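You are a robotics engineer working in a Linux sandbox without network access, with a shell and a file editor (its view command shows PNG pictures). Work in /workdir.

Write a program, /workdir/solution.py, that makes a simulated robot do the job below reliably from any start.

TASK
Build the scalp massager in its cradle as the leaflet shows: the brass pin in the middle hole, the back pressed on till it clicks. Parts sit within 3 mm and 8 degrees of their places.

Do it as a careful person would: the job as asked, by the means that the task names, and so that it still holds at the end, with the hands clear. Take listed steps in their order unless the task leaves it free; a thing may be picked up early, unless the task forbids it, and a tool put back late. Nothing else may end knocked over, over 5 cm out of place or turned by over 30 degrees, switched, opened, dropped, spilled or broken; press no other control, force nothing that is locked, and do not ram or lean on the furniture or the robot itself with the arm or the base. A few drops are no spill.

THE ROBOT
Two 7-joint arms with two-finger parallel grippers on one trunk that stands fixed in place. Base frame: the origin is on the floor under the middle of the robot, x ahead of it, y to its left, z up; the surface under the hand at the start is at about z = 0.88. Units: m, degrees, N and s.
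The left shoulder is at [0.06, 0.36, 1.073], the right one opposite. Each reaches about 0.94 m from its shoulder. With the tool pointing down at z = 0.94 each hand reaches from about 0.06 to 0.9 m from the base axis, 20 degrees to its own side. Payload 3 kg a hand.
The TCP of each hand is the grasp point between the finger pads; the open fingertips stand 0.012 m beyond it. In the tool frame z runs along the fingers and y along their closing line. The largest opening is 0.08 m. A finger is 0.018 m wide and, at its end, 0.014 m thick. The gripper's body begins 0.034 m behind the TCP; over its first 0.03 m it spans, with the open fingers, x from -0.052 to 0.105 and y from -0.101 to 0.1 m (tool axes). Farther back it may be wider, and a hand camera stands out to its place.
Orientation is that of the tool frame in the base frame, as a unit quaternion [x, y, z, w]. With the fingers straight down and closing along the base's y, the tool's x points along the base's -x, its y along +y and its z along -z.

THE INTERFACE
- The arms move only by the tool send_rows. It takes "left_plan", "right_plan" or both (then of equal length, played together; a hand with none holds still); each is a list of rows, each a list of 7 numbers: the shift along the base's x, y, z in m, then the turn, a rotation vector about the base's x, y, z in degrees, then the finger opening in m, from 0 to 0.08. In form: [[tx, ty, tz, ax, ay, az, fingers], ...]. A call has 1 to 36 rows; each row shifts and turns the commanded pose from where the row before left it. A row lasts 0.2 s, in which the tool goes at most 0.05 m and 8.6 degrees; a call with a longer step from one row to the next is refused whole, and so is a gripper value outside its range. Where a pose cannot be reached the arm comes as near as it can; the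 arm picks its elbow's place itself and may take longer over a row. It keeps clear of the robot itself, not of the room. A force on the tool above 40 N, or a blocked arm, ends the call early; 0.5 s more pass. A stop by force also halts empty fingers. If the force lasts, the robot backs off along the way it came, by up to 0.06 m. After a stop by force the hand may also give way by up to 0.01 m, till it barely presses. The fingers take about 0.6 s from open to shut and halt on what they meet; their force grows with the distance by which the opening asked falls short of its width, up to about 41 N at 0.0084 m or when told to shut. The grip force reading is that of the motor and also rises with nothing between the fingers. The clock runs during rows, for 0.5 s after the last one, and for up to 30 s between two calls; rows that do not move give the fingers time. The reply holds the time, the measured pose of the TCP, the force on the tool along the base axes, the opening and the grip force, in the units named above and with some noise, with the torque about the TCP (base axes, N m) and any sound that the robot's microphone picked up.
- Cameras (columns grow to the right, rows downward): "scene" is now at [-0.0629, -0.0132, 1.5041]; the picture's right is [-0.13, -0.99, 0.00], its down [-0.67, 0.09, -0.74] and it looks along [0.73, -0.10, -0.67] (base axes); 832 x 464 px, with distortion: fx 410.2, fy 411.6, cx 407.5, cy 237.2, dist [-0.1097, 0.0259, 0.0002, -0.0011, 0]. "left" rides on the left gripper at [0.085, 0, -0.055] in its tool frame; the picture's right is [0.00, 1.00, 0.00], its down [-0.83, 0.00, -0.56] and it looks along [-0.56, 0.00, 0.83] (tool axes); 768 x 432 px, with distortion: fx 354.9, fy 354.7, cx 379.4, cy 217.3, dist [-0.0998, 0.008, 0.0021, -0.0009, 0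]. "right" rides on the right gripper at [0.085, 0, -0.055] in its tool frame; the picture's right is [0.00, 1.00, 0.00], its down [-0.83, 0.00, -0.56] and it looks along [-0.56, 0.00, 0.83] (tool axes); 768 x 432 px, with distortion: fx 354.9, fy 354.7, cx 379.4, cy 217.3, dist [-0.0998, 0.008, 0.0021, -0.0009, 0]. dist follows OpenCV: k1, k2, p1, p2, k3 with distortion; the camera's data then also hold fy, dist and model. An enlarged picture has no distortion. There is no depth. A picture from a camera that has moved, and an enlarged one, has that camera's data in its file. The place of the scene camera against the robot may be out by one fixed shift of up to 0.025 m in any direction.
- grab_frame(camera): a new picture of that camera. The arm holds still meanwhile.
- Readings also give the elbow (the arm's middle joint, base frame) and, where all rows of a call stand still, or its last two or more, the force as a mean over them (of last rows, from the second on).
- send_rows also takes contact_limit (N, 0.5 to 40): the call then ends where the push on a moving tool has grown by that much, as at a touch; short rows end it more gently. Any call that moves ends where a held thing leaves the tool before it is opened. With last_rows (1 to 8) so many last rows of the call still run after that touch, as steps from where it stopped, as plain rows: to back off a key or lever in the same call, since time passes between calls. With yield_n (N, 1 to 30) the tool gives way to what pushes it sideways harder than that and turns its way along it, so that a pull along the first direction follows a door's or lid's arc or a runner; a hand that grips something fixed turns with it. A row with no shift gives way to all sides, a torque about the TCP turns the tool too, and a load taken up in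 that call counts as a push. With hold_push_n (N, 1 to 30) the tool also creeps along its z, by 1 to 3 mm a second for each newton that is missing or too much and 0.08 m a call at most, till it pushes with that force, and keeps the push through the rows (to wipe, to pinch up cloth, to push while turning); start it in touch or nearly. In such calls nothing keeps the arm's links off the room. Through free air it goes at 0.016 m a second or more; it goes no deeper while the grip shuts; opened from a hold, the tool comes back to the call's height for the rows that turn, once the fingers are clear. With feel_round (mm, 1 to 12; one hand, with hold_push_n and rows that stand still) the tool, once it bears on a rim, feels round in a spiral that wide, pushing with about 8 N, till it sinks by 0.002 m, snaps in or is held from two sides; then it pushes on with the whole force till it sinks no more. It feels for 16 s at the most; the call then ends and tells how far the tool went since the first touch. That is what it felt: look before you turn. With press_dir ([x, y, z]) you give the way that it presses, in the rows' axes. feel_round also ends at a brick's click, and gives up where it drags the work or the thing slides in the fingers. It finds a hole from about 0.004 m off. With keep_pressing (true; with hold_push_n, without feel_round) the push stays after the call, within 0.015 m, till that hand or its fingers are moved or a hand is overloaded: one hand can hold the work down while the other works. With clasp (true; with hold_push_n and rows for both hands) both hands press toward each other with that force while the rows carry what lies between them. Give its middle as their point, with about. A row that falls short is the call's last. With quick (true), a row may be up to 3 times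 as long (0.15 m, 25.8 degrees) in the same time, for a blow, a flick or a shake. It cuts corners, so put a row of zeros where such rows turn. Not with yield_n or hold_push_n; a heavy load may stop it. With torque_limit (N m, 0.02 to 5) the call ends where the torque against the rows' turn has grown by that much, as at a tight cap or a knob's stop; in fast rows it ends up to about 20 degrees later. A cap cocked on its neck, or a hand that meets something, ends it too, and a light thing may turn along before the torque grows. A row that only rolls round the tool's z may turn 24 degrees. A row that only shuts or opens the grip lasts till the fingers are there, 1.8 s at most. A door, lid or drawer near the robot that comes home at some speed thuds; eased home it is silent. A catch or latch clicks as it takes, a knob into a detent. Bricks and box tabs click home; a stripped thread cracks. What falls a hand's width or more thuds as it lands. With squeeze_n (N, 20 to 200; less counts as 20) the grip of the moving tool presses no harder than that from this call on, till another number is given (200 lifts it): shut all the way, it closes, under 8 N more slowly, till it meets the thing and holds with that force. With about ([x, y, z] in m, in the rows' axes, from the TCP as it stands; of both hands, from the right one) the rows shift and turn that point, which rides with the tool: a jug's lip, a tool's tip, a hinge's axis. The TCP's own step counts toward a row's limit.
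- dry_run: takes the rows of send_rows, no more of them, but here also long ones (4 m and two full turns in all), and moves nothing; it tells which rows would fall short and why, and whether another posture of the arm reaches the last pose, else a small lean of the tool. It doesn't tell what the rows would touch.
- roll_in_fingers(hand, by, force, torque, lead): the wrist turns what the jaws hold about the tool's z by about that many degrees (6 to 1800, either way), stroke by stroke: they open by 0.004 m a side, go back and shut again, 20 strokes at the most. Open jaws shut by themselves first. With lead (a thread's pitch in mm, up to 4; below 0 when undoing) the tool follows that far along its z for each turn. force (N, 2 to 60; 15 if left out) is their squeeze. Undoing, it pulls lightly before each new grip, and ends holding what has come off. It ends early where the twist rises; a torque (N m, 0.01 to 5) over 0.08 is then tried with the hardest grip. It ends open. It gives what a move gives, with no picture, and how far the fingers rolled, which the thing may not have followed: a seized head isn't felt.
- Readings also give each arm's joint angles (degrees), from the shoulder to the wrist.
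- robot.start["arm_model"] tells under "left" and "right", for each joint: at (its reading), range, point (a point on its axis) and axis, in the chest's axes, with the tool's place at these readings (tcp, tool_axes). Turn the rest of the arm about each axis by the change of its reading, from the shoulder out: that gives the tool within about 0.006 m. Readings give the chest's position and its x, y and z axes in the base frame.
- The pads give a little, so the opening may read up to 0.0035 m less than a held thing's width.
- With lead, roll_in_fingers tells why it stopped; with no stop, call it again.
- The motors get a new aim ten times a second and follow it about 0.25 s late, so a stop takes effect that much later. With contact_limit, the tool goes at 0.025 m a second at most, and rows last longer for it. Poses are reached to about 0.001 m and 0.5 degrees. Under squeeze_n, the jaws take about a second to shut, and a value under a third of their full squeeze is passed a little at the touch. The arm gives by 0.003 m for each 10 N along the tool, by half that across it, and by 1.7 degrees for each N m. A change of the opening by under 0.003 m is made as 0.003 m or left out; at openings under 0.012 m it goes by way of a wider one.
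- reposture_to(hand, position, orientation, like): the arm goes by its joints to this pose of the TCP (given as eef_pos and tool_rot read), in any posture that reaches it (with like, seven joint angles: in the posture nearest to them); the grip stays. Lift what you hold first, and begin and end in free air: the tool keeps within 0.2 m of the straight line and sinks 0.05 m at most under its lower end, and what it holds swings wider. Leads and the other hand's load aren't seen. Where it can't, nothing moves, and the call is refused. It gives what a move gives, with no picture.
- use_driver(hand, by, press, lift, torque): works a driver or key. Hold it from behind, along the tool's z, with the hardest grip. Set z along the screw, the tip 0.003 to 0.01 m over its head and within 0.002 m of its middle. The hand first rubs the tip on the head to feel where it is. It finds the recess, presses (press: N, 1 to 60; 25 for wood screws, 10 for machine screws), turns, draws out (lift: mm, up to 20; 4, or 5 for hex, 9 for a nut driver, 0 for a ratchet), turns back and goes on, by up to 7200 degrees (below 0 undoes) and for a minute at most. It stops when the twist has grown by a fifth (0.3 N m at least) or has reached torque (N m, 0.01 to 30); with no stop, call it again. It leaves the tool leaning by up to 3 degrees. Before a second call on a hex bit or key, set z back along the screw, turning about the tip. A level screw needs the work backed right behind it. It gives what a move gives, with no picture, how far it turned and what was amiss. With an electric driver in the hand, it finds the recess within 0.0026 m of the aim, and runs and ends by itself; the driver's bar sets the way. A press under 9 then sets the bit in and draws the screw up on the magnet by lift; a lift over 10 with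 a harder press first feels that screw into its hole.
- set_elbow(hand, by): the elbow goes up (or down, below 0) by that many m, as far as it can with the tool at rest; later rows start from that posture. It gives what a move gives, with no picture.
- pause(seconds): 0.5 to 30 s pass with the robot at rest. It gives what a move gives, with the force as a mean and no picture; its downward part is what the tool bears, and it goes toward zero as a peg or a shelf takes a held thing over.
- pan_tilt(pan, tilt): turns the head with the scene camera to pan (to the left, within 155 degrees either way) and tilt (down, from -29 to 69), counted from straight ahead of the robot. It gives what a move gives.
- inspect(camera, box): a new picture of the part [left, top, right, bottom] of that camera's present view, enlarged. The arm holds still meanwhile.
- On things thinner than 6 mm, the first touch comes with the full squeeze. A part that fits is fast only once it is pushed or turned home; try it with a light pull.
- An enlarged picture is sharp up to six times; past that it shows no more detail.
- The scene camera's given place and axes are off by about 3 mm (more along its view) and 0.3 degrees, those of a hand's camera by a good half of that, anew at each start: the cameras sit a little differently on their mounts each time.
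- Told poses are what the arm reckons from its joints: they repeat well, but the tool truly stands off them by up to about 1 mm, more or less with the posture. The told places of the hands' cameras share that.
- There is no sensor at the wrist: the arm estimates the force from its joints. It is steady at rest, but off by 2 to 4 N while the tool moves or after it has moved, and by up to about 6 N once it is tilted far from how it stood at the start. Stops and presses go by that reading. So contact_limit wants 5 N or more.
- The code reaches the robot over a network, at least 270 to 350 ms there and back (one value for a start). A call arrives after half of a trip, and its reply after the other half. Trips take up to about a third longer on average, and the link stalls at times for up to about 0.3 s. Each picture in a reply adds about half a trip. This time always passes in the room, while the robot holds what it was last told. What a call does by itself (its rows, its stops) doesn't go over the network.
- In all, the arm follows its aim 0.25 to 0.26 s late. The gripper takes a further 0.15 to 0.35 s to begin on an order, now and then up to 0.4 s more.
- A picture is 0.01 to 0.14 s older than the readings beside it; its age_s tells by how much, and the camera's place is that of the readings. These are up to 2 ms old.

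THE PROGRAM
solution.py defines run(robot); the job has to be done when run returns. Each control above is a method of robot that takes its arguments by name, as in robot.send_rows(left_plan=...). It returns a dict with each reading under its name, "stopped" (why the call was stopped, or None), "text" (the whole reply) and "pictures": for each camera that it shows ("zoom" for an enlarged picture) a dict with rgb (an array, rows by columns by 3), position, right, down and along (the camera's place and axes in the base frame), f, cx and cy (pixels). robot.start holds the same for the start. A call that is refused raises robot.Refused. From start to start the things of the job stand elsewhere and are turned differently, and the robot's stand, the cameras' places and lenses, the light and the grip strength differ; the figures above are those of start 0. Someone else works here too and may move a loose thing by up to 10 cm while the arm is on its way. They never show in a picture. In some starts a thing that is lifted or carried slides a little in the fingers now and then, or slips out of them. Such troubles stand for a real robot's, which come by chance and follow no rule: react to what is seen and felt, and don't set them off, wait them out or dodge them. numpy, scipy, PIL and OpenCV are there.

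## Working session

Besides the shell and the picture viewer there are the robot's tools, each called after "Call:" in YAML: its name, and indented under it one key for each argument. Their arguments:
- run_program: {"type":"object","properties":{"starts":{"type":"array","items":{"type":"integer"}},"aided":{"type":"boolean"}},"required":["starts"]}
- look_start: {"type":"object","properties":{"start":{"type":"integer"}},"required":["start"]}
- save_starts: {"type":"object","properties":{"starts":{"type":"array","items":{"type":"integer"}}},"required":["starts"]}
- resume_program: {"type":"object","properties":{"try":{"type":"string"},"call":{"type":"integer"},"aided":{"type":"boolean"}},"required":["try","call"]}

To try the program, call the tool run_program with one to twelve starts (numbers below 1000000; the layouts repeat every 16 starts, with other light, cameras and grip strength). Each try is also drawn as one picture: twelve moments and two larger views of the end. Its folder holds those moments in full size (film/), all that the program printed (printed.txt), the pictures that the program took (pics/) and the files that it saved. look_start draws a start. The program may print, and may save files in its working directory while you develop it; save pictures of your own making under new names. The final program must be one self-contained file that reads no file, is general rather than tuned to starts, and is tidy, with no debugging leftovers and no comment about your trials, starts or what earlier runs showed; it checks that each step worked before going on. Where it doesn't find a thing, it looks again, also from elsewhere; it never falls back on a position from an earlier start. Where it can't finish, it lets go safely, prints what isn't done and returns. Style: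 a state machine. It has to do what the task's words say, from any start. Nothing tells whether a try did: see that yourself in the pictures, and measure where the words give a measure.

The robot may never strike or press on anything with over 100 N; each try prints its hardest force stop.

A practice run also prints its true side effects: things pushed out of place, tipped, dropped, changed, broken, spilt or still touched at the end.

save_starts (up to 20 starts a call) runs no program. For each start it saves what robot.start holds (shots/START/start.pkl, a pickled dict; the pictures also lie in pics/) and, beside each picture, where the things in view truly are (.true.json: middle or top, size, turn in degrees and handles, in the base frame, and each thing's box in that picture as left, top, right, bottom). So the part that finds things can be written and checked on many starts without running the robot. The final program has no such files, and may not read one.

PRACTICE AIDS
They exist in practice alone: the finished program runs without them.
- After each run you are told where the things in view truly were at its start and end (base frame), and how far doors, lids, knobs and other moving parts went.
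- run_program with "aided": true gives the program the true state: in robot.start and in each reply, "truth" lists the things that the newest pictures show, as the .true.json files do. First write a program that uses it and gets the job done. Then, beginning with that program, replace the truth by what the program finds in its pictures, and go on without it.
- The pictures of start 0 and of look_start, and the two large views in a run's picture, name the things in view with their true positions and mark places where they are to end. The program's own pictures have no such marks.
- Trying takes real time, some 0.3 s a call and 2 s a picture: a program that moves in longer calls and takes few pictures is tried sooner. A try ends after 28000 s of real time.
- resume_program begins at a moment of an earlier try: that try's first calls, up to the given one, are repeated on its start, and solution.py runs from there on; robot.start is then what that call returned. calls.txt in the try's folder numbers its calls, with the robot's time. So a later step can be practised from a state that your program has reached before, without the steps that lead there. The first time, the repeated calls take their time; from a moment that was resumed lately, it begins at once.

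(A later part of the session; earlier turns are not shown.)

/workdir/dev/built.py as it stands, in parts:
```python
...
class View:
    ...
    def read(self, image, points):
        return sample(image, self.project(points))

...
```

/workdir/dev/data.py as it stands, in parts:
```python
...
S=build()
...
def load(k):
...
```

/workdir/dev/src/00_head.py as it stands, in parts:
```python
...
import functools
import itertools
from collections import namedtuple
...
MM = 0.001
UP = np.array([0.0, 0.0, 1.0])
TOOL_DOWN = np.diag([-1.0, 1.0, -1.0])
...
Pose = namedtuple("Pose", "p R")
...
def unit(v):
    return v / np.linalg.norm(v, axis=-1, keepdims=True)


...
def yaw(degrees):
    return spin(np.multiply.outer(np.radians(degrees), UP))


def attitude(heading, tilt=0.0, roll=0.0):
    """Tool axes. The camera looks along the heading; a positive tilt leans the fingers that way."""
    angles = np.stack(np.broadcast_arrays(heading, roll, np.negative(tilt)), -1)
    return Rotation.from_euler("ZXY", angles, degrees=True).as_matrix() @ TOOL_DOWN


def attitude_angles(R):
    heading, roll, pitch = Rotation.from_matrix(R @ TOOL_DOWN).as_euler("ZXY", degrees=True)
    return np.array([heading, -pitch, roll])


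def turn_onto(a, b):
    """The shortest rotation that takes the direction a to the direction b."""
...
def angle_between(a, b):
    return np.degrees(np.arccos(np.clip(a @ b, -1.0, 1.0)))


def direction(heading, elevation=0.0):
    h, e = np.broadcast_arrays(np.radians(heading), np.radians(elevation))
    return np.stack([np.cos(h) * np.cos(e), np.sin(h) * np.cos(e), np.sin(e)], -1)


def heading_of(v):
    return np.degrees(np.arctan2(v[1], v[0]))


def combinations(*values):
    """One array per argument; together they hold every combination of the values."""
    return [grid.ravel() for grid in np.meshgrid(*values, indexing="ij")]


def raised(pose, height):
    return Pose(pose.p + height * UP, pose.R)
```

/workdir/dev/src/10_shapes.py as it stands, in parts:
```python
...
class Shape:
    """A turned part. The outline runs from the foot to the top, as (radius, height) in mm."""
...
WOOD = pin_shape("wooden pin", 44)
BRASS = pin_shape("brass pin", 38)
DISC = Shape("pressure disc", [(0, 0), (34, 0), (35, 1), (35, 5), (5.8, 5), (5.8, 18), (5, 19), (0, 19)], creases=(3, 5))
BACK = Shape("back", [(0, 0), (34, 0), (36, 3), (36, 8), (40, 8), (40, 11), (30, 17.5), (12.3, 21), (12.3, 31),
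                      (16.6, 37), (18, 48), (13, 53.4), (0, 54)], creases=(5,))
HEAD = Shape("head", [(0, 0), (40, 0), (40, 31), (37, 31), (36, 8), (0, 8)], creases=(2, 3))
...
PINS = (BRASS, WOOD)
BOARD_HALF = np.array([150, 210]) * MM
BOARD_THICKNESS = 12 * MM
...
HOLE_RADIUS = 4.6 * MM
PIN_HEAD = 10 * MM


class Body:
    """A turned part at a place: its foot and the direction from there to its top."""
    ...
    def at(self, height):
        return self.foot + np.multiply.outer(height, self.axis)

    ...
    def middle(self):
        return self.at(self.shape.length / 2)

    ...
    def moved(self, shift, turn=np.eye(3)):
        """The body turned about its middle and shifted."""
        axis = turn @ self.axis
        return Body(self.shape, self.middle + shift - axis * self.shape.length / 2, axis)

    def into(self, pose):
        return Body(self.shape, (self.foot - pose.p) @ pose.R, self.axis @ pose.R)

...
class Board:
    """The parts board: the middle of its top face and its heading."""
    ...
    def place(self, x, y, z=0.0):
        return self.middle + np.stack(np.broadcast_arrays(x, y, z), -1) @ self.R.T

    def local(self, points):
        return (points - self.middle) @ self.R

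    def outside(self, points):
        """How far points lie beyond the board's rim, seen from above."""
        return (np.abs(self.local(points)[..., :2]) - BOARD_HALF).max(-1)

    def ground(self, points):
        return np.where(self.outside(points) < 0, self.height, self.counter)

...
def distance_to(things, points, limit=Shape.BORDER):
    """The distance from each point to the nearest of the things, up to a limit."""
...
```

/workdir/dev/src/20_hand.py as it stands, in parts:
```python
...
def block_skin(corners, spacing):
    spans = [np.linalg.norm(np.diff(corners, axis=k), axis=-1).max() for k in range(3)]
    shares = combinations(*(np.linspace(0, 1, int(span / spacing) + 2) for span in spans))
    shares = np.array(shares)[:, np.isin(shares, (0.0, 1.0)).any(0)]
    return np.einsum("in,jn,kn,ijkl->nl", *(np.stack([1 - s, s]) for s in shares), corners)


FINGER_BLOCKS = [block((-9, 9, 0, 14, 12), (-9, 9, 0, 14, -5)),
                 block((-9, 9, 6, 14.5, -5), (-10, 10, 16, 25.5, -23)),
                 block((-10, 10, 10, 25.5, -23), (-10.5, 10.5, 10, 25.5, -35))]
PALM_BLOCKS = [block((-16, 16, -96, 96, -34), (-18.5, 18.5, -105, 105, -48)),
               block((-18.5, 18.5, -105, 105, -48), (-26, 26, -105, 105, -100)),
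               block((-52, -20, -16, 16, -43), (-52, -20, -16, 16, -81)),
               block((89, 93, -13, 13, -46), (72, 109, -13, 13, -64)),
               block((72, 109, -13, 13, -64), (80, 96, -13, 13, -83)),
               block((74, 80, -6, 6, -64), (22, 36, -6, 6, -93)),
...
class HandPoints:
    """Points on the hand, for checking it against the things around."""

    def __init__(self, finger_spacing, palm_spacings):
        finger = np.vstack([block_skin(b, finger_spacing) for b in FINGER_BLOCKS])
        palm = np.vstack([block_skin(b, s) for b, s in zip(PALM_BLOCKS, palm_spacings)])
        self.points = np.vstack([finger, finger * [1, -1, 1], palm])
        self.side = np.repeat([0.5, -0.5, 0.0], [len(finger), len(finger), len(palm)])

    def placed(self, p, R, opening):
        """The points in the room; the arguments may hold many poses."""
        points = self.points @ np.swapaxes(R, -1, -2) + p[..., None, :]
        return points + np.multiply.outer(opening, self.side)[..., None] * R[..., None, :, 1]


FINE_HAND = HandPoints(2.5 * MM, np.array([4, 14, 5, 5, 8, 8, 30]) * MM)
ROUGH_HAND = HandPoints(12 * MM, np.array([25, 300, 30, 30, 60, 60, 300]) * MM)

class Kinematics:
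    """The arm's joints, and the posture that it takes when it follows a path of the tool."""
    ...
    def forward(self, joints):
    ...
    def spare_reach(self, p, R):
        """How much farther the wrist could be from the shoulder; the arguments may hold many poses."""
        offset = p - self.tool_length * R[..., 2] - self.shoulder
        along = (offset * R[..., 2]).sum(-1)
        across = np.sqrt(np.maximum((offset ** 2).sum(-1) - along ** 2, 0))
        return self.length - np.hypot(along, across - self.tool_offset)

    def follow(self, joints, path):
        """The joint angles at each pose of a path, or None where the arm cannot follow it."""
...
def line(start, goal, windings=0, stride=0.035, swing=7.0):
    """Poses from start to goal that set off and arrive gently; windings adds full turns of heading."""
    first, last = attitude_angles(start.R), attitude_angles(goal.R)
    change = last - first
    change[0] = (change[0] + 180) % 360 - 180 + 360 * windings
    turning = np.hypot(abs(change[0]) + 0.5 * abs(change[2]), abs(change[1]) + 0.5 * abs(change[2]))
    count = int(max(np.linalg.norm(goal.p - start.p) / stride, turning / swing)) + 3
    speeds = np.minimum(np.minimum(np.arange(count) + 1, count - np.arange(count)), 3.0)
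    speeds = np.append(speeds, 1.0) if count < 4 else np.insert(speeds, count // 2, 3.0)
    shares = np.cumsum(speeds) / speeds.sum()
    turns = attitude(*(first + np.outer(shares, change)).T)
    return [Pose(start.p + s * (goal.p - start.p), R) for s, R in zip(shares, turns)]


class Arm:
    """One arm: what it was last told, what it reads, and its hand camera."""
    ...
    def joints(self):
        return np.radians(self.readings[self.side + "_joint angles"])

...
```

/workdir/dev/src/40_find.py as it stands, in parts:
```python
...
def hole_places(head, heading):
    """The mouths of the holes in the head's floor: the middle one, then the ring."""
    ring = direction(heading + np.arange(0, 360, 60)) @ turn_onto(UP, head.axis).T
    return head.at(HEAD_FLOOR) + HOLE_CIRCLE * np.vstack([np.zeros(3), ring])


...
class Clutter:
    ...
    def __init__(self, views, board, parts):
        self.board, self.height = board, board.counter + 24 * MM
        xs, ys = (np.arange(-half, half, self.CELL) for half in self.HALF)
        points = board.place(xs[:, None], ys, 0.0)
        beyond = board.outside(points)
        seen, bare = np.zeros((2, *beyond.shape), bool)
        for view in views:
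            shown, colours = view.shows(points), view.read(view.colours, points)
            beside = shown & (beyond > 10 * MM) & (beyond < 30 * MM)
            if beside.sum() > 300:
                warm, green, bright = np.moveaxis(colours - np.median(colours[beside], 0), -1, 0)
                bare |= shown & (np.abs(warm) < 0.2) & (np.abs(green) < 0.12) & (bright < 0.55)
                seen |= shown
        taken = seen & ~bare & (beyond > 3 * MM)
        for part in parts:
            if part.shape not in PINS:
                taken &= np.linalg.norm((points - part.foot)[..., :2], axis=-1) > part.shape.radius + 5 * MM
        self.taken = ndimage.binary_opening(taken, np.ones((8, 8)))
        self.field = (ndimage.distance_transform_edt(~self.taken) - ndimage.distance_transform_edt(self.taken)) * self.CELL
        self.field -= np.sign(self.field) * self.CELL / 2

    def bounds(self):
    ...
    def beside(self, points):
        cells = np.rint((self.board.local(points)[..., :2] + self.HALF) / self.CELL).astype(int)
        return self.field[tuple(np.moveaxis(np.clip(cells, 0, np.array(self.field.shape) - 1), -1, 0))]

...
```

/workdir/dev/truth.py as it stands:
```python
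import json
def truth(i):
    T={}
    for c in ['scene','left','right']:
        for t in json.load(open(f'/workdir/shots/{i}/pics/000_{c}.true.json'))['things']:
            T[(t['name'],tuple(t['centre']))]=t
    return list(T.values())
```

View /workdir/dev/a.png

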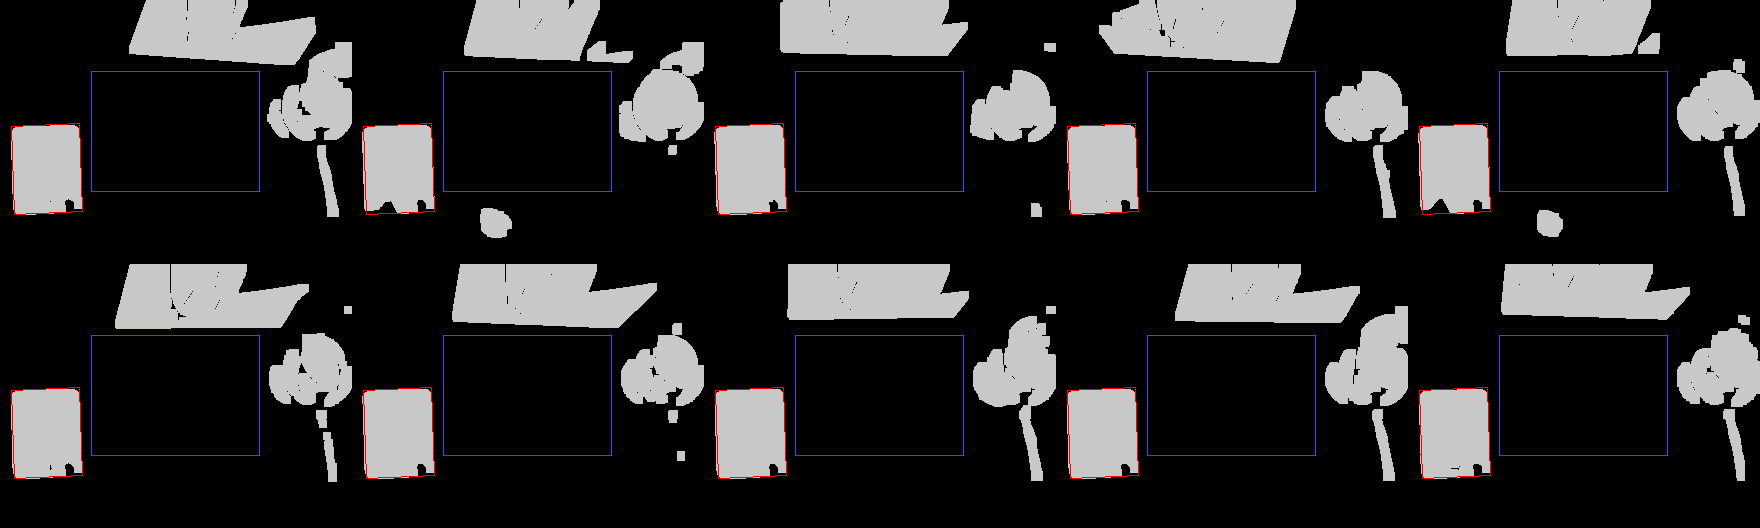

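```bash
cd /workdir/dev && python3 - <<'EOF'
s=open('src/40_find.py').read()
s=s.replace('''        self.taken = ndimage.binary_opening(taken, np.ones((8, 8)))
        self.field = (ndimage.distance_transform_edt(~self.taken) - ndimage.distance_transform_edt(self.taken)) * self.CELL
''','''        taken = ndimage.binary_opening(taken, np.ones((8, 8)))
        taken |= ndimage.binary_closing(taken, np.ones((15, 15))) & (beyond > 3 * MM)
        self.field = (ndimage.distance_transform_edt(~taken) - ndimage.distance_transform_edt(taken)) * self.CELL
''')
s+='''

class Leaflet:
    """The room behind the board in which the leaflet leans back."""
    LEAN = np.radians(30)

    def __init__(self, board):
        self.foot = board.place(BOARD_HALF[0] + 15 * MM, 0.0, -BOARD_THICKNESS)
        self.normal = board.R @ [-np.cos(self.LEAN), 0.0, np.sin(self.LEAN)]

    def bounds(self):
        return self.foot - [0.02, 0.4, 0.0], self.foot + [0.4, 0.4, 0.3]

    def distance(self, points):
        return np.maximum((points - self.foot) @ self.normal, self.foot[2] + 30 * MM - points[..., 2])


class Bench:
    """What is known of the board, the massager's head, the parts and the things around them."""
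    GROUND_WEIGHT = 3.0

    def __init__(self, board, clutter, head, heading, parts):
        self.board, self.clutter, self.head, self.heading, self.parts = board, clutter, head, heading, parts
        self.leaflet = Leaflet(board)

    def things(self, without=None):
        return [self.clutter, self.leaflet, *self.bodies(without)]

    def bodies(self, without=None):
        return [self.board.cradle, *self.board.stands, self.head, *(part for part in self.parts if part is not without)]

    @property
    def top(self):
        return max(body.bounds()[1][2] for body in self.bodies())

    def clearance(self, points, things):
        """The least gap of each set of points; a gap to the ground counts several times."""
        gaps = np.full(points.shape[:-1], Shape.BORDER)
        low = points[..., 2] < self.top + Shape.BORDER
        gaps[~low] = np.minimum(self.leaflet.distance(points[~low]), Shape.BORDER)
        near = points[low]
        over_ground = near[:, 2] - np.where(self.board.outside(near) < 1.5 * MM, self.board.height, self.board.counter)
        gaps[low] = np.minimum(distance_to(things, near), self.GROUND_WEIGHT * over_ground)
        return gaps.min(-1)

    def seats(self, shape):
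        """A part of this shape at each of the places where it belongs."""
        holes, axis = hole_places(self.head, self.heading), self.head.axis
        if shape in PINS:
            feet = (holes[:1] if shape is BRASS else holes[1:]) + (PIN_HEAD - shape.length) * axis
        else:
            feet = holes[:1] + (PIN_HEAD + (DISC_PLATE if shape is BACK else 0.0)) * axis
        return [Body(shape, foot, axis) for foot in feet]

    @staticmethod
    def sits(part, seat):
        return (part.shape is seat.shape and np.linalg.norm(part.top - seat.top) < 3 * MM
                and angle_between(part.axis, seat.axis) < (8 if part.shape in PINS else 4))

    def free_seats(self, shape):
        return [seat for seat in self.seats(shape) if not any(self.sits(part, seat) for part in self.parts)]

    def loose(self, shape=None):
        return [part for part in self.parts if shape in (None, part.shape)
                and not any(self.sits(part, seat) for seat in self.seats(part.shape))]

    def strays(self):
        """The loose parts that lie in or on the head."""
        return [part for part in self.loose() if part.middle[2] > self.head.foot[2] - 15 * MM
                and np.linalg.norm((part.middle - self.head.foot)[:2]) < HEAD.radius + 5 * MM]
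'''
open('src/40_find.py','w').write(s)
s=open('src/10_shapes.py').read()
s=s.replace("PIN_HEAD = 10 * MM\n","PIN_HEAD = 10 * MM\nDISC_PLATE = 5 * MM\n")
open('src/10_shapes.py','w').write(s)
s=open('src/00_head.py').read()
s=s.replace("import itertools","import heapq\nimport itertools")
open('src/00_head.py','w').write(s)
s=open('src/20_hand.py').read()
s=s.replace('''    def __init__(self, finger_spacing, palm_spacings):
        finger = np.vstack([block_skin(b, finger_spacing) for b in FINGER_BLOCKS])
        palm = np.vstack([block_skin(b, s) for b, s in zip(PALM_BLOCKS, palm_spacings)])''','''    def __init__(self, finger_spacings, palm_spacings):
        finger = np.vstack([block_skin(b, s * MM) for b, s in zip(FINGER_BLOCKS, finger_spacings)])
        palm = np.vstack([block_skin(b, s * MM) for b, s in zip(PALM_BLOCKS, palm_spacings)])''')
s=s.replace('''FINE_HAND = HandPoints(2.5 * MM, np.array([4, 14, 5, 5, 8, 8, 30]) * MM)
ROUGH_HAND = HandPoints(12 * MM, np.array([25, 300, 30, 30, 60, 60, 300]) * MM)''','''FINE_HAND = HandPoints((2.2, 3, 4), (4, 14, 5, 5, 8, 8, 30))
ROUGH_HAND = HandPoints((7.5, 15, 30), (15, 300, 20, 30, 60, 60, 300))''')
open('src/20_hand.py','w').write(s)
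EOF
cat > src/50_plan.py <<'EOF'


# ---------------------------------------------------------------------------------- planning

HOVER = 45 * MM
AMPLE = 4.5 * MM

Options = namedtuple("Options", "p R opening merit")
Move = namedtuple("Move", "pose opening clearance path joints")
Handle = namedtuple("Handle", "height width sideways depths tilts gaps")

PIN_HANDLE = Handle(-5, 14, (-5, 0, 5), (4.5, 8), np.arange(-50, 51, 6.25), (6, 11))
HANDLES = {BRASS: PIN_HANDLE, WOOD: PIN_HANDLE,
           DISC: Handle(-6, 11.6, (0,), (5, 8, 10), np.arange(-30, 31, 5), (12,)),
           BACK: Handle(-10, 36, (0,), (3,), np.arange(-30, 31, 5), (16,))}


def options_at(points, R, in_tool, opening, merit):
    """Poses that have the points at the given places in the tool's frame."""
    p = points - np.einsum("nij,nj->ni", R, np.stack(np.broadcast_arrays(*in_tool), -1) * np.ones((len(R), 1)))
    return Options(p, R, opening * np.ones(len(R)), merit * np.ones(len(R)))


def handle_grasps(part):
    """Grasps on a pin's head or a knob, from which the part can be set down upright."""
    handle = HANDLES[part.shape]
    heading, tilt, x, z, gap = combinations(np.arange(0, 360, 7.5), *handle[4:5], *handle[2:4], handle.gaps)
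    R = turn_onto(UP, part.axis) @ attitude(heading + heading_of(part.axis), tilt)
    roll = np.degrees(np.arcsin(np.abs(R[:, 2, 1])))
    merit = -(0.08 * np.abs(x) + 0.15 * z + 0.012 * np.abs(tilt) + 0.03 * roll) * MM
    return options_at(part.at(part.shape.length + handle.height * MM), R, (x * MM, 0.0, z * MM),
                      (handle.width + gap) * MM, merit)


def side_grasps(pin):
    """Grasps across a pin or from end to end; they only serve to move it to a roomier place."""
    length, azimuth = pin.shape.length / MM, heading_of(pin.axis)
    steep = abs(pin.axis[2]) > 0.8
    flip, skew, tilt, height, x, y, z, gap = combinations(
        (0, 180), (0, 30, 60, 90, 120, 150) if steep else (0, -12, 12, -25, 25), (0, -12, 12, -24, 24, -36),
        np.linspace(7, length - 3, 8), (0, -6, 6), (0, -1.5, 1.5), (10.2,), (5, 9))
    on_head = height + 9 + np.abs(x) > length - 10
    width = np.where(on_head, 14, 9) + (0 if steep else 2 * (9 + np.abs(x)) * np.tan(np.radians(np.abs(skew))))
    merit = -(0.06 * np.abs(x) + 0.2 * np.abs(y) + 0.02 * np.abs(skew) + 0.01 * np.abs(tilt)
              + 0.03 * np.abs(height - length + 8)) * MM
    across = options_at(pin.at(height * MM), attitude(azimuth + flip + skew, tilt), (x * MM, y * MM, z * MM),
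                        (width + gap) * MM, merit)
    if abs(pin.axis[2]) > 0.3:
        return across
    flip, tilt, x, y, z, gap = combinations((90, 270), (0, -8, 8, -16, 16), (0, -2.5, 2.5, -5, 5),
                                            (0, -1.5, 1.5), (7.7, 8.5), (6, 10))
    lengthwise = options_at(pin.middle, attitude(azimuth + flip, tilt), (x * MM, y * MM, z * MM), (length + gap) * MM,
                            -(1.2 + 0.1 * np.abs(x) + 0.2 * np.abs(y) + 0.02 * np.abs(tilt)) * MM)
    return Options(*(np.concatenate(pair) for pair in zip(across, lengthwise)))


def as_gripped(part, pose):
    """The part in the tool's frame once the pads have centred it and squared it up."""
    held = part.into(pose)
    lengthwise = abs(held.axis[1]) > 0.8
    axis = unit(held.axis * ([0, 1, 0] if lengthwise else [1, 0, 1]))
    height = np.clip(([0, 0, 6 * MM] - held.foot) @ held.axis, 0, part.shape.length)
    height = part.shape.length / 2 if lengthwise else height
    return Body(part.shape, held.at(height) * [1, 0, 1] - height * axis, axis)


def grip_widths(held):
    """The least and the most that the fingers can read on a part that they hold."""
    if abs(held.axis[1]) > 0.8:
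        return held.shape.length - 4 * MM, held.shape.length + 2 * MM
    width = HANDLES[held.shape].width * MM
    return (5.5 * MM if held.shape in PINS else width - 3 * MM), width + 1.5 * MM


class Planner:
    """Chooses poses and routes for one arm."""

    def __init__(self, arm, bench):
        self.kinematics, self.bench = arm.kinematics, bench

    def within_reach(self, pose, spare=20 * MM):
        """The pose, drawn toward the shoulder as far as is needed."""
        inward = unit((self.kinematics.shoulder - pose.p) * [1, 1, 0])
        for _ in range(2):
            pose = Pose(pose.p + inward * max(spare - self.kinematics.spare_reach(*pose), 0.0), pose.R)
        return pose

    def route(self, joints, start, goal, held=None, then=()):
        """A path up, over all things and down to the goal, with the joints at its end; or None."""
        def aloft(pose):
            below = pose.p[2] - ROUGH_HAND.placed(*pose, 0.08)[:, 2].min()
            if held is not None:
                below = max(below, np.linalg.norm(held.skin(10 * MM), axis=1).max())
            return raised(pose, max(self.bench.top + 18 * MM + below - pose.p[2], 0.0))

        first, last = self.within_reach(aloft(start)), self.within_reach(aloft(goal))
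        for windings in (0, -1, 1):
            across = [self.within_reach(pose) for pose in line(first, last, windings)]
            if self.bench.leaflet.distance(ROUGH_HAND.placed(*map(np.array, zip(*across)), np.full(len(across), 0.08))).min() < 0:
                continue
            path = line(start, first) + across + line(last, goal)
            postures = self.kinematics.follow(joints, path + list(then))
            if postures is not None:
                return path, postures[-1]
        return None

    def ranked(self, options, things, least):
        """The options that the hand fits into with the least clearance or more, best first."""
        spare = np.minimum(*(self.kinematics.spare_reach(options.p + lift * UP, options.R) for lift in (0.0, HOVER)))
        usable = np.flatnonzero((spare > 4 * MM) & (options.R[:, 2, 2] < -0.58))
        merit = options.merit + 0.04 * np.minimum(spare, 50 * MM)
        bound = np.full(len(merit), -1.0)
        for batch in np.array_split(usable, len(usable) // 500 + 1):
            points = ROUGH_HAND.placed(options.p[batch], options.R[batch], options.opening[batch])
            bound[batch] = self.bench.clearance(points, things)
            maybe_tall = (self.bench.clutter.beside(points) < 5 * MM) & (points[..., 2] < self.bench.board.counter + 0.1)
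            merit[batch] -= 1.5 * MM * maybe_tall.any(-1)
        promise = np.minimum(bound, AMPLE) + merit
        order = [i for i in np.argsort(-promise) if bound[i] >= least][:1200]
        waiting = []
        for batch in (order[first:first + 12] for first in range(0, len(order), 12)):
            while waiting and -waiting[0][0] > promise[batch[0]] - 0.3 * MM:
                yield heapq.heappop(waiting)[1:]
            points = FINE_HAND.placed(options.p[batch], options.R[batch], options.opening[batch])
            gaps = np.minimum(*(self.bench.clearance(points + lift * UP, things) for lift in (0.0, 12 * MM)))
            for i, gap in zip(batch, gaps):
                if gap >= least:
                    heapq.heappush(waiting, (-min(gap, AMPLE) - merit[i], i, gap))
        yield from (entry[1:] for entry in sorted(waiting))

    def moves(self, joints, start, options, things, least, held=None, tries=14):
        """The best options that the arm can get to in a sound posture; each path ends above its pose."""
        tried = np.zeros((0, 3, 3))
        for i, gap in self.ranked(options, things, least):
            pose = Pose(options.p[i], options.R[i])
            if (np.einsum("nij,ij->n", tried, pose.R) > 1 + 2 * np.cos(np.radians(14))).any():
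                continue
            tried = np.concatenate([tried, pose.R[None]])
            found = self.route(joints, start, raised(pose, HOVER), held, then=line(raised(pose, HOVER), pose))
            if found and self.is_sound(found[1]):
                yield Move(pose, options.opening[i], gap, *found)
            if len(tried) == tries:
                return

    def is_sound(self, joints):
        """Whether the wrist is well bent and high enough."""
        wrist = self.kinematics.forward(joints)[1][Kinematics.WRIST]
        return abs(joints[Kinematics.WRIST]) > np.radians(15) and wrist[2] > self.bench.board.counter + 0.13

    def setting(self, joints, start, held, without=None):
        """The move that sets a held part into a free seat, or None."""
        seats = self.bench.free_seats(held.shape)
        is_pin = held.shape in PINS
        seat, heading, depth = combinations(range(len(seats)), np.arange(0, 360, 10), (8, 5.5, 3) if is_pin else (0,))
        feet = np.array([each.foot for each in seats])[seat]
        if is_pin:
            feet = feet + np.outer(held.shape.length - PIN_HEAD - depth * MM, self.bench.head.axis)
        R = yaw(heading) @ turn_onto(TOOL_DOWN @ held.axis, UP) @ TOOL_DOWN
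        options = options_at(feet, R, held.foot, (HANDLES[held.shape].width + 8) * MM, 0.3 * depth * MM)
        return next(self.moves(joints, start, options, self.bench.things(without), 2 * MM, held), None)

    def laying(self, joints, start, held, without=None):
        """The move that lays a held part on a roomy bit of the board, or None."""
        bench, board = self.bench, self.bench.board
        things = bench.things(without)
        tilts = np.arange(-48, 41, 2.0)
        slopes = np.degrees(np.arcsin((attitude(0, tilts) @ held.axis)[:, 2]))
        tilt = tilts[(np.abs(slopes - (7 if held.shape in PINS else 90)) + 0.05 * np.abs(tilts)).argmin()]
        opening = grip_widths(held)[1] + 6 * MM
        skin = held.skin(6 * MM)
        lowest = min((skin @ attitude(0, tilt).T)[:, 2].min() - 0.7 * MM,
                     ROUGH_HAND.placed(np.zeros(3), attitude(0, tilt), opening)[:, 2].min() - 1.2 * MM)
        x, y, heading = combinations(np.arange(-120, 61, 20) * MM, np.arange(-120, 121, 20) * MM, np.arange(0, 360, 22.5))
        R = attitude(heading, tilt)
        p = board.place(x, y, -lowest)
        room = bench.clearance(skin @ np.swapaxes(R, 1, 2) + p[:, None] + 4 * MM * UP, things)
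        room[board.outside(p + R @ held.middle) > -held.shape.length / 2 - 6 * MM] = -1.0
        merit = 0.3 * room - 0.004 * np.hypot(x + 0.08, y)
        if held.shape in PINS:
            again = attitude(np.degrees(np.arctan2(*(R @ held.axis).T[1::-1])), -45)
            head = p + R @ held.at(held.shape.length - PIN_HEAD / 2)
            points = ROUGH_HAND.placed(head + 6 * MM * UP, again, np.full(len(R), 0.03))
            merit += bench.clearance(points, things) + 3 * MM * np.array([self.suits(Pose(*pose)) for pose in zip(head, again)])
        keep = room > 6 * MM
        options = Options(p[keep], R[keep], np.full(keep.sum(), opening), merit[keep])
        return next(self.moves(joints, start, options, things, 2 * MM, held), None)

    def suits(self, pose):
        """From 0 to 1, how well a pose that leans its fingers sideways suits the arm."""
        lean = unit(pose.R[:2, 2])
        outward = unit((pose.p - self.kinematics.shoulder)[:2])
        heading = attitude_angles(pose.R)[0] * np.sign(self.kinematics.shoulder[1])
        return float(-0.3 < lean @ outward < 0.6 and heading < 30 and self.kinematics.spare_reach(*pose) > 30 * MM)

    def grasp(self, joints, start, part, options, then, least):
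        """The best grasp after which the move 'then' can be made, or None."""
        for move in itertools.islice(self.moves(joints, start, options, self.bench.things(), least, tries=24), 6):
            if then(move.joints, move.pose, as_gripped(part, move.pose), part):
                return move
        return None
EOF
python3 - <<'EOF'
s=open('/workdir/dev/src/20_hand.py').read()
s=s.replace('''    count = int(max(np.linalg.norm(goal.p - start.p) / stride, turning / swing)) + 3
''','''    steps = max(np.linalg.norm(goal.p - start.p) / stride, turning / swing)
    if steps < 0.1:
        return [goal]
    count = int(steps) + 3
''')
open('/workdir/dev/src/20_hand.py','w').write(s)
EOF
cat > sim.py <<'EOF'
from data import *
from truth import truth as TR
import time
np.set_printoptions(precision=1,suppress=True,linewidth=170)
z=0.892; MM=0.001
class Cl(S.Clutter):
    def __init__(s,board):
        s.board,s.height=board,board.counter+24*MM
        xs,ys=(np.arange(-h,h,s.CELL) for h in s.HALF); X,Y=np.meshgrid(xs,ys,indexing='ij')
        q=np.stack([X+.095,Y-.32],-1)@S.yaw(2)[:2,:2]
        t=((np.abs(q)<[.11,.085]).all(-1))|(np.hypot(X-.04,Y+.31)<.08)|((X>0.18)&(np.abs(Y)<.3))
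        s.field=(S.ndimage.distance_transform_edt(~t)-S.ndimage.distance_transform_edt(t))*s.CELL; s.field-=np.sign(s.field)*s.CELL/2
class R:
    def __init__(s,k): s.start=pickle.load(open(f'/workdir/shots/{k}/start.pkl','rb'))
FIX={(4,-112):153,(4,-169):-24,(8,-80):23}
def setup(k):
    T=bodies(TR(k)); head=[b for b in T if b.shape is S.HEAD][0]; head=S.Body(S.HEAD,[*head.foot[:2],0.924])
    board=S.Board([*head.foot[:2],z],0); parts=[]
    for b in T:
        if b.shape is S.HEAD: continue
        rel=np.round((b.middle-board.middle)*1e3)
        if b.shape is S.DISC and b.axis[2]<0.99:
            ax=S.direction(180,90-S.angle_between(b.axis,S.UP)); b=S.Body(S.DISC,b.middle-ax*0.0095,ax)
        elif b.shape in S.PINS and b.axis[2]<0.5:
            b=b.moved(0,S.yaw(FIX.get((k,int(rel[0])),0))); b=b.moved(S.UP*(board.ground(b.middle)-b.skin()[:,2].min()))
        elif b.shape not in S.PINS: b=S.Body(b.shape,[*b.foot[:2],z])
        parts.append(b)
    r=R(k); arms={s:S.Arm(r,s,dict(r.start)) for s in ('left','right')}
    return S.Bench(board,Cl(board),head,30.,parts),arms
def desc(m): return 'None' if m is None else f'{S.attitude_angles(m.pose.R).round()} o{m.opening*1e3:.0f} c{m.clearance*1e3:.1f} J6 {np.degrees(m.joints[5]):.0f}'
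EOF
cat > t10.py <<'EOF'
from sim import *
for k in map(int,sys.argv[1:]):
    bench,arms=setup(k); L=arms['left']
    for part in list(bench.parts):
        if part.shape in S.PINS and part.axis[2]>0.9 and part.foot[2]>0.89 and (part.shape is S.WOOD and abs(bench.board.local(part.foot)[0]-0.09)>0.01): continue
        out=f'{k} {part.shape.name[:5]} {(bench.board.local(part.middle)*1e3).round()[:2]}'
        for side in (['left'] if part.shape in S.PINS else ['left','right'] if part.shape is S.DISC else ['right']):
            a=arms[side]; P=S.Planner(a,bench); t=time.time()
            m=P.grasp(a.joints,a.pose,part,S.handle_grasps(part),P.setting,0.5*MM)
            out+=f' | {side[0]} {desc(m)} {time.time()-t:.1f}s'
            if part.shape in S.PINS and (m is None or m.clearance<2*MM):
                t=time.time(); m=P.grasp(a.joints,a.pose,part,S.side_grasps(part),P.laying,0*MM); out+=f' | side {desc(m)} {time.time()-t:.1f}s'
        print(out,flush=True)
EOF
python3 t10.py 0 1 2 3
```

```text
0 brass [-30. 110.] | l [-180.   -0.    0.] o25 c4.4 J6 53 0.7s
0 woode [ 15. 134.] | l None 0.1s | side [ 25. -12.   0.] o23 c1.6 J6 65 1.5s
0 woode [ 90. 165.] | l [-172.   -6.    0.] o25 c5.6 J6 56 0.5s
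0 press [-160.  -31.] | l [180. -17.   0.] o24 c6.0 J6 35 0.2s | r [180. -17.   0.] o24 c6.0 J6 21 0.2s
0 back [  60. -140.] | r [22. -0.  0.] o52 c8.0 J6 57 0.1s
1 brass [-71.  -1.] | l None 0.1s | side [-131.  -12.    0.] o31 c6.0 J6 51 1.4s
1 woode [-83. 209.] | l [-86. -28.   7.] o25 c3.8 J6 56 0.2s
1 woode [-50.  71.] | l None 0.0s | side [-2. 12.  0.] o18 c4.5 J6 33 1.3s
1 woode [14. 64.] | l None 0.1s | side [91. -8.  0.] o50 c2.2 J6 53 1.3s
1 woode [ 90. 165.] | l [180. -12.   0.] o25 c5.6 J6 48 0.4s
1 press [-120.  -75.] | l [15. -0.  0.] o24 c6.0 J6 52 0.2s | r [30. -0.  0.] o24 c6.0 J6 48 0.2s
1 back [  60. -140.] | r [30. 10.  0.] o52 c8.0 J6 52 0.0s
2 brass [-30. 110.] | l [-135.   -0.    0.] o25 c4.4 J6 53 0.6s
2 woode [-63. 184.] | l [ 85. -39.   0.] o25 c5.6 J6 58 0.1s
2 woode [ 90. 165.] | l [180. -12.   0.] o25 c5.6 J6 48 0.4s
2 press [84.  9.] | l [ 8. 10.  0.] o24 c2.0 J6 60 0.1s | r None 0.0s
2 back [  60. -140.] | r [30. 10.  0.] o52 c8.0 J6 52 0.0s
3 brass [-36.  87.] | l None 0.1s | side [-82.   8.   0.] o48 c2.4 J6 41 1.5s
3 woode [-69. 112.] | l None 0.1s | side [79. -0.  0.] o20 c3.6 J6 43 1.4s
3 woode [19. 73.] | l None 0.1s | side [-87.  12.   0.] o25 c4.8 J6 46 1.5s
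3 woode [ 62. 167.] | l None 0.0s | side [28. -0.  0.] o54 c4.5 J6 55 1.3s
3 press [-165. -105.] | l [180. -15.   0.] o24 c6.0 J6 38 0.2s | r [180. -15.   0.] o24 c6.0 J6 20 0.2s
3 back [  78. -128.] | r [45. -0.  0.] o52 c8.0 J6 62 0.1s
```

```bash
cd /workdir/dev && python3 t10.py 4 5 6 7 8 9 10 11 12 13 14 15 | grep -v "back\|\[ 90. 165.\]\|brass \[-30. 110"
```

```text
4 brass [-169. -122.] | l [-176.  -52.    0.] o25 c5.6 J6 47 0.1s
4 woode [-112.  226.] | l None 0.1s | side None 0.8s
4 woode [139. 159.] | l [-166.  -32.    0.] o25 c2.5 J6 25 0.2s
4 press [120.  75.] | l [-0. 10.  0.] o24 c4.4 J6 50 0.1s | r [-150.  -30.    0.] o24 c1.8 J6 40 0.1s
5 woode [-125.  147.] | l None 0.1s | side [124.  12.   0.] o18 c4.0 J6 59 1.3s
5 press [ -43. -112.] | l [120. -10.   0.] o24 c4.4 J6 62 0.1s | r [30. -0.  0.] o24 c6.0 J6 50 0.2s
6 brass [-37.  81.] | l None 0.0s | side [67. -0.  0.] o48 c3.6 J6 46 1.4s
6 woode [-76. 200.] | l None 0.1s | side [-78. -24.   0.] o33 c6.0 J6 60 1.3s
6 woode [ -1. 112.] | l None 0.1s | side [-149.   -0.    0.] o37 c0.8 J6 49 1.4s
6 press [-85. -57.] | l [-0. -0.  0.] o24 c6.0 J6 50 0.2s | r [-0. -0.  0.] o24 c6.0 J6 48 0.2s
7 woode [-116.  166.] | l [117. -39.  -0.] o20 c2.2 J6 25 0.1s
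7 woode [-72. 153.] | l None 0.1s | side [ 83. -24.   0.] o37 c3.9 J6 40 1.4s
7 woode [ 17. 127.] | l None 0.1s | side [-109.   -0.    0.] o32 c4.2 J6 52 1.3s
7 woode [157. 149.] | l [172. -25.   0.] o25 c5.6 J6 33 0.3s
7 press [-119.   -4.] | l [-0. -0.  0.] o24 c6.0 J6 47 0.2s | r [-0. -0.  0.] o24 c6.0 J6 46 0.2s
8 woode [-116.  154.] | l None 0.1s | side [86. -0.  0.] o18 c4.6 J6 40 1.3s
8 woode [-80.  71.] | l None 0.1s | side [-24.  12.   0.] o23 c4.6 J6 28 1.3s
8 woode [ 5. 93.] | l None 0.0s | side [-65.  12.   0.] o33 c1.0 J6 40 1.3s
8 press [107.  16.] | l [158. -15.   0.] o24 c3.8 J6 48 0.1s | r [-142.  -15.    0.] o24 c3.8 J6 50 0.1s
9 woode [-119.  170.] | l None 0.1s | side [69. -0.  0.] o33 c3.8 J6 40 1.5s
9 woode [-79.  75.] | l None 0.1s | side [ 1. 24.  0.] o33 c4.0 J6 21 1.3s
9 woode [24. 70.] | l None 0.1s | side [83. -0.  0.] o27 c5.1 J6 55 1.4s
9 woode [122. 153.] | l None 0.0s | side [41. 12.  0.] o31 c5.2 J6 56 1.1s
9 press [119.  69.] | l [-22.  10.   0.] o24 c4.4 J6 53 0.1s | r [-150.  -20.    0.] o24 c3.0 J6 49 0.1s
10 woode [-36. 223.] | l None 0.1s | side [92. -0.  0.] o54 c3.8 J6 41 1.3s
10 woode [-15.  68.] | l None 0.1s | side [ 47. -12.  -0.] o27 c3.2 J6 57 1.4s
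10 woode [137. 155.] | l None 0.1s | side [-9.  8.  0.] o54 c4.5 J6 51 1.2s
10 press [-128.  -80.] | l [-0. -0.  0.] o24 c6.0 J6 45 0.2s | r [-0. -0.  0.] o24 c6.0 J6 46 0.2s
11 brass [-78. -57.] | l None 0.0s | side [-83. -12.   0.] o31 c6.1 J6 71 1.2s
11 woode [-119.  179.] | l [104. -39.  -0.] o25 c5.6 J6 36 0.1s
11 woode [ 25. 134.] | l None 0.0s | side [-79.  -8.   0.] o54 c3.6 J6 60 1.3s
11 press [123.   4.] | l [158. -15.   0.] o24 c3.8 J6 53 0.1s | r [-158.  -15.    0.] o24 c3.8 J6 52 0.1s
12 woode [-130.  158.] | l [-108.  -52.    0.] o20 c2.0 J6 72 0.1s | side [72. -0.  0.] o23 c4.6 J6 38 1.3s
12 press [-102.   44.] | l [22. -0.  0.] o24 c6.0 J6 43 0.2s | r [15. -0.  0.] o24 c6.0 J6 53 0.2s
13 brass [-38.  93.] | l None 0.0s | side [136. -12.   0.] o37 c3.0 J6 35 1.3s
13 woode [-88.  90.] | l None 0.1s | side [-9. -0.  0.] o33 c5.8 J6 48 1.3s
13 press [-83. -16.] | l [150.  -0.   0.] o24 c6.0 J6 54 0.2s | r [150.  -0.   0.] o24 c6.0 J6 45 0.2s
14 woode [-46. 202.] | l [ 67. -40.   0.] o20 c0.8 J6 70 0.1s | side [67. -0.  0.] o23 c4.6 J6 43 1.3s
14 woode [ 7. 88.] | l None 0.1s | side [86. -0.  0.] o22 c4.3 J6 50 1.4s
14 press [-108. -138.] | l [22. -0.  0.] o24 c6.0 J6 54 0.2s | r [15. -0.  0.] o24 c6.0 J6 43 0.2s
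15 woode [-84. 187.] | l None 0.1s | side [-8. -0.  0.] o25 c4.4 J6 47 1.3s
15 woode [ 9. 72.] | l None 0.1s | side [-117.   12.    0.] o27 c5.2 J6 63 1.2s
15 press [-120.   -4.] | l [22. -0.  0.] o24 c6.0 J6 51 0.2s | r [-0. -0.  0.] o24 c6.0 J6 49 0.2s/workdir/dev/built.py:982: RuntimeWarning: invalid value encountered in arcsin
  roll = np.degrees(np.arcsin(np.abs(R[:, 2, 1])))
```

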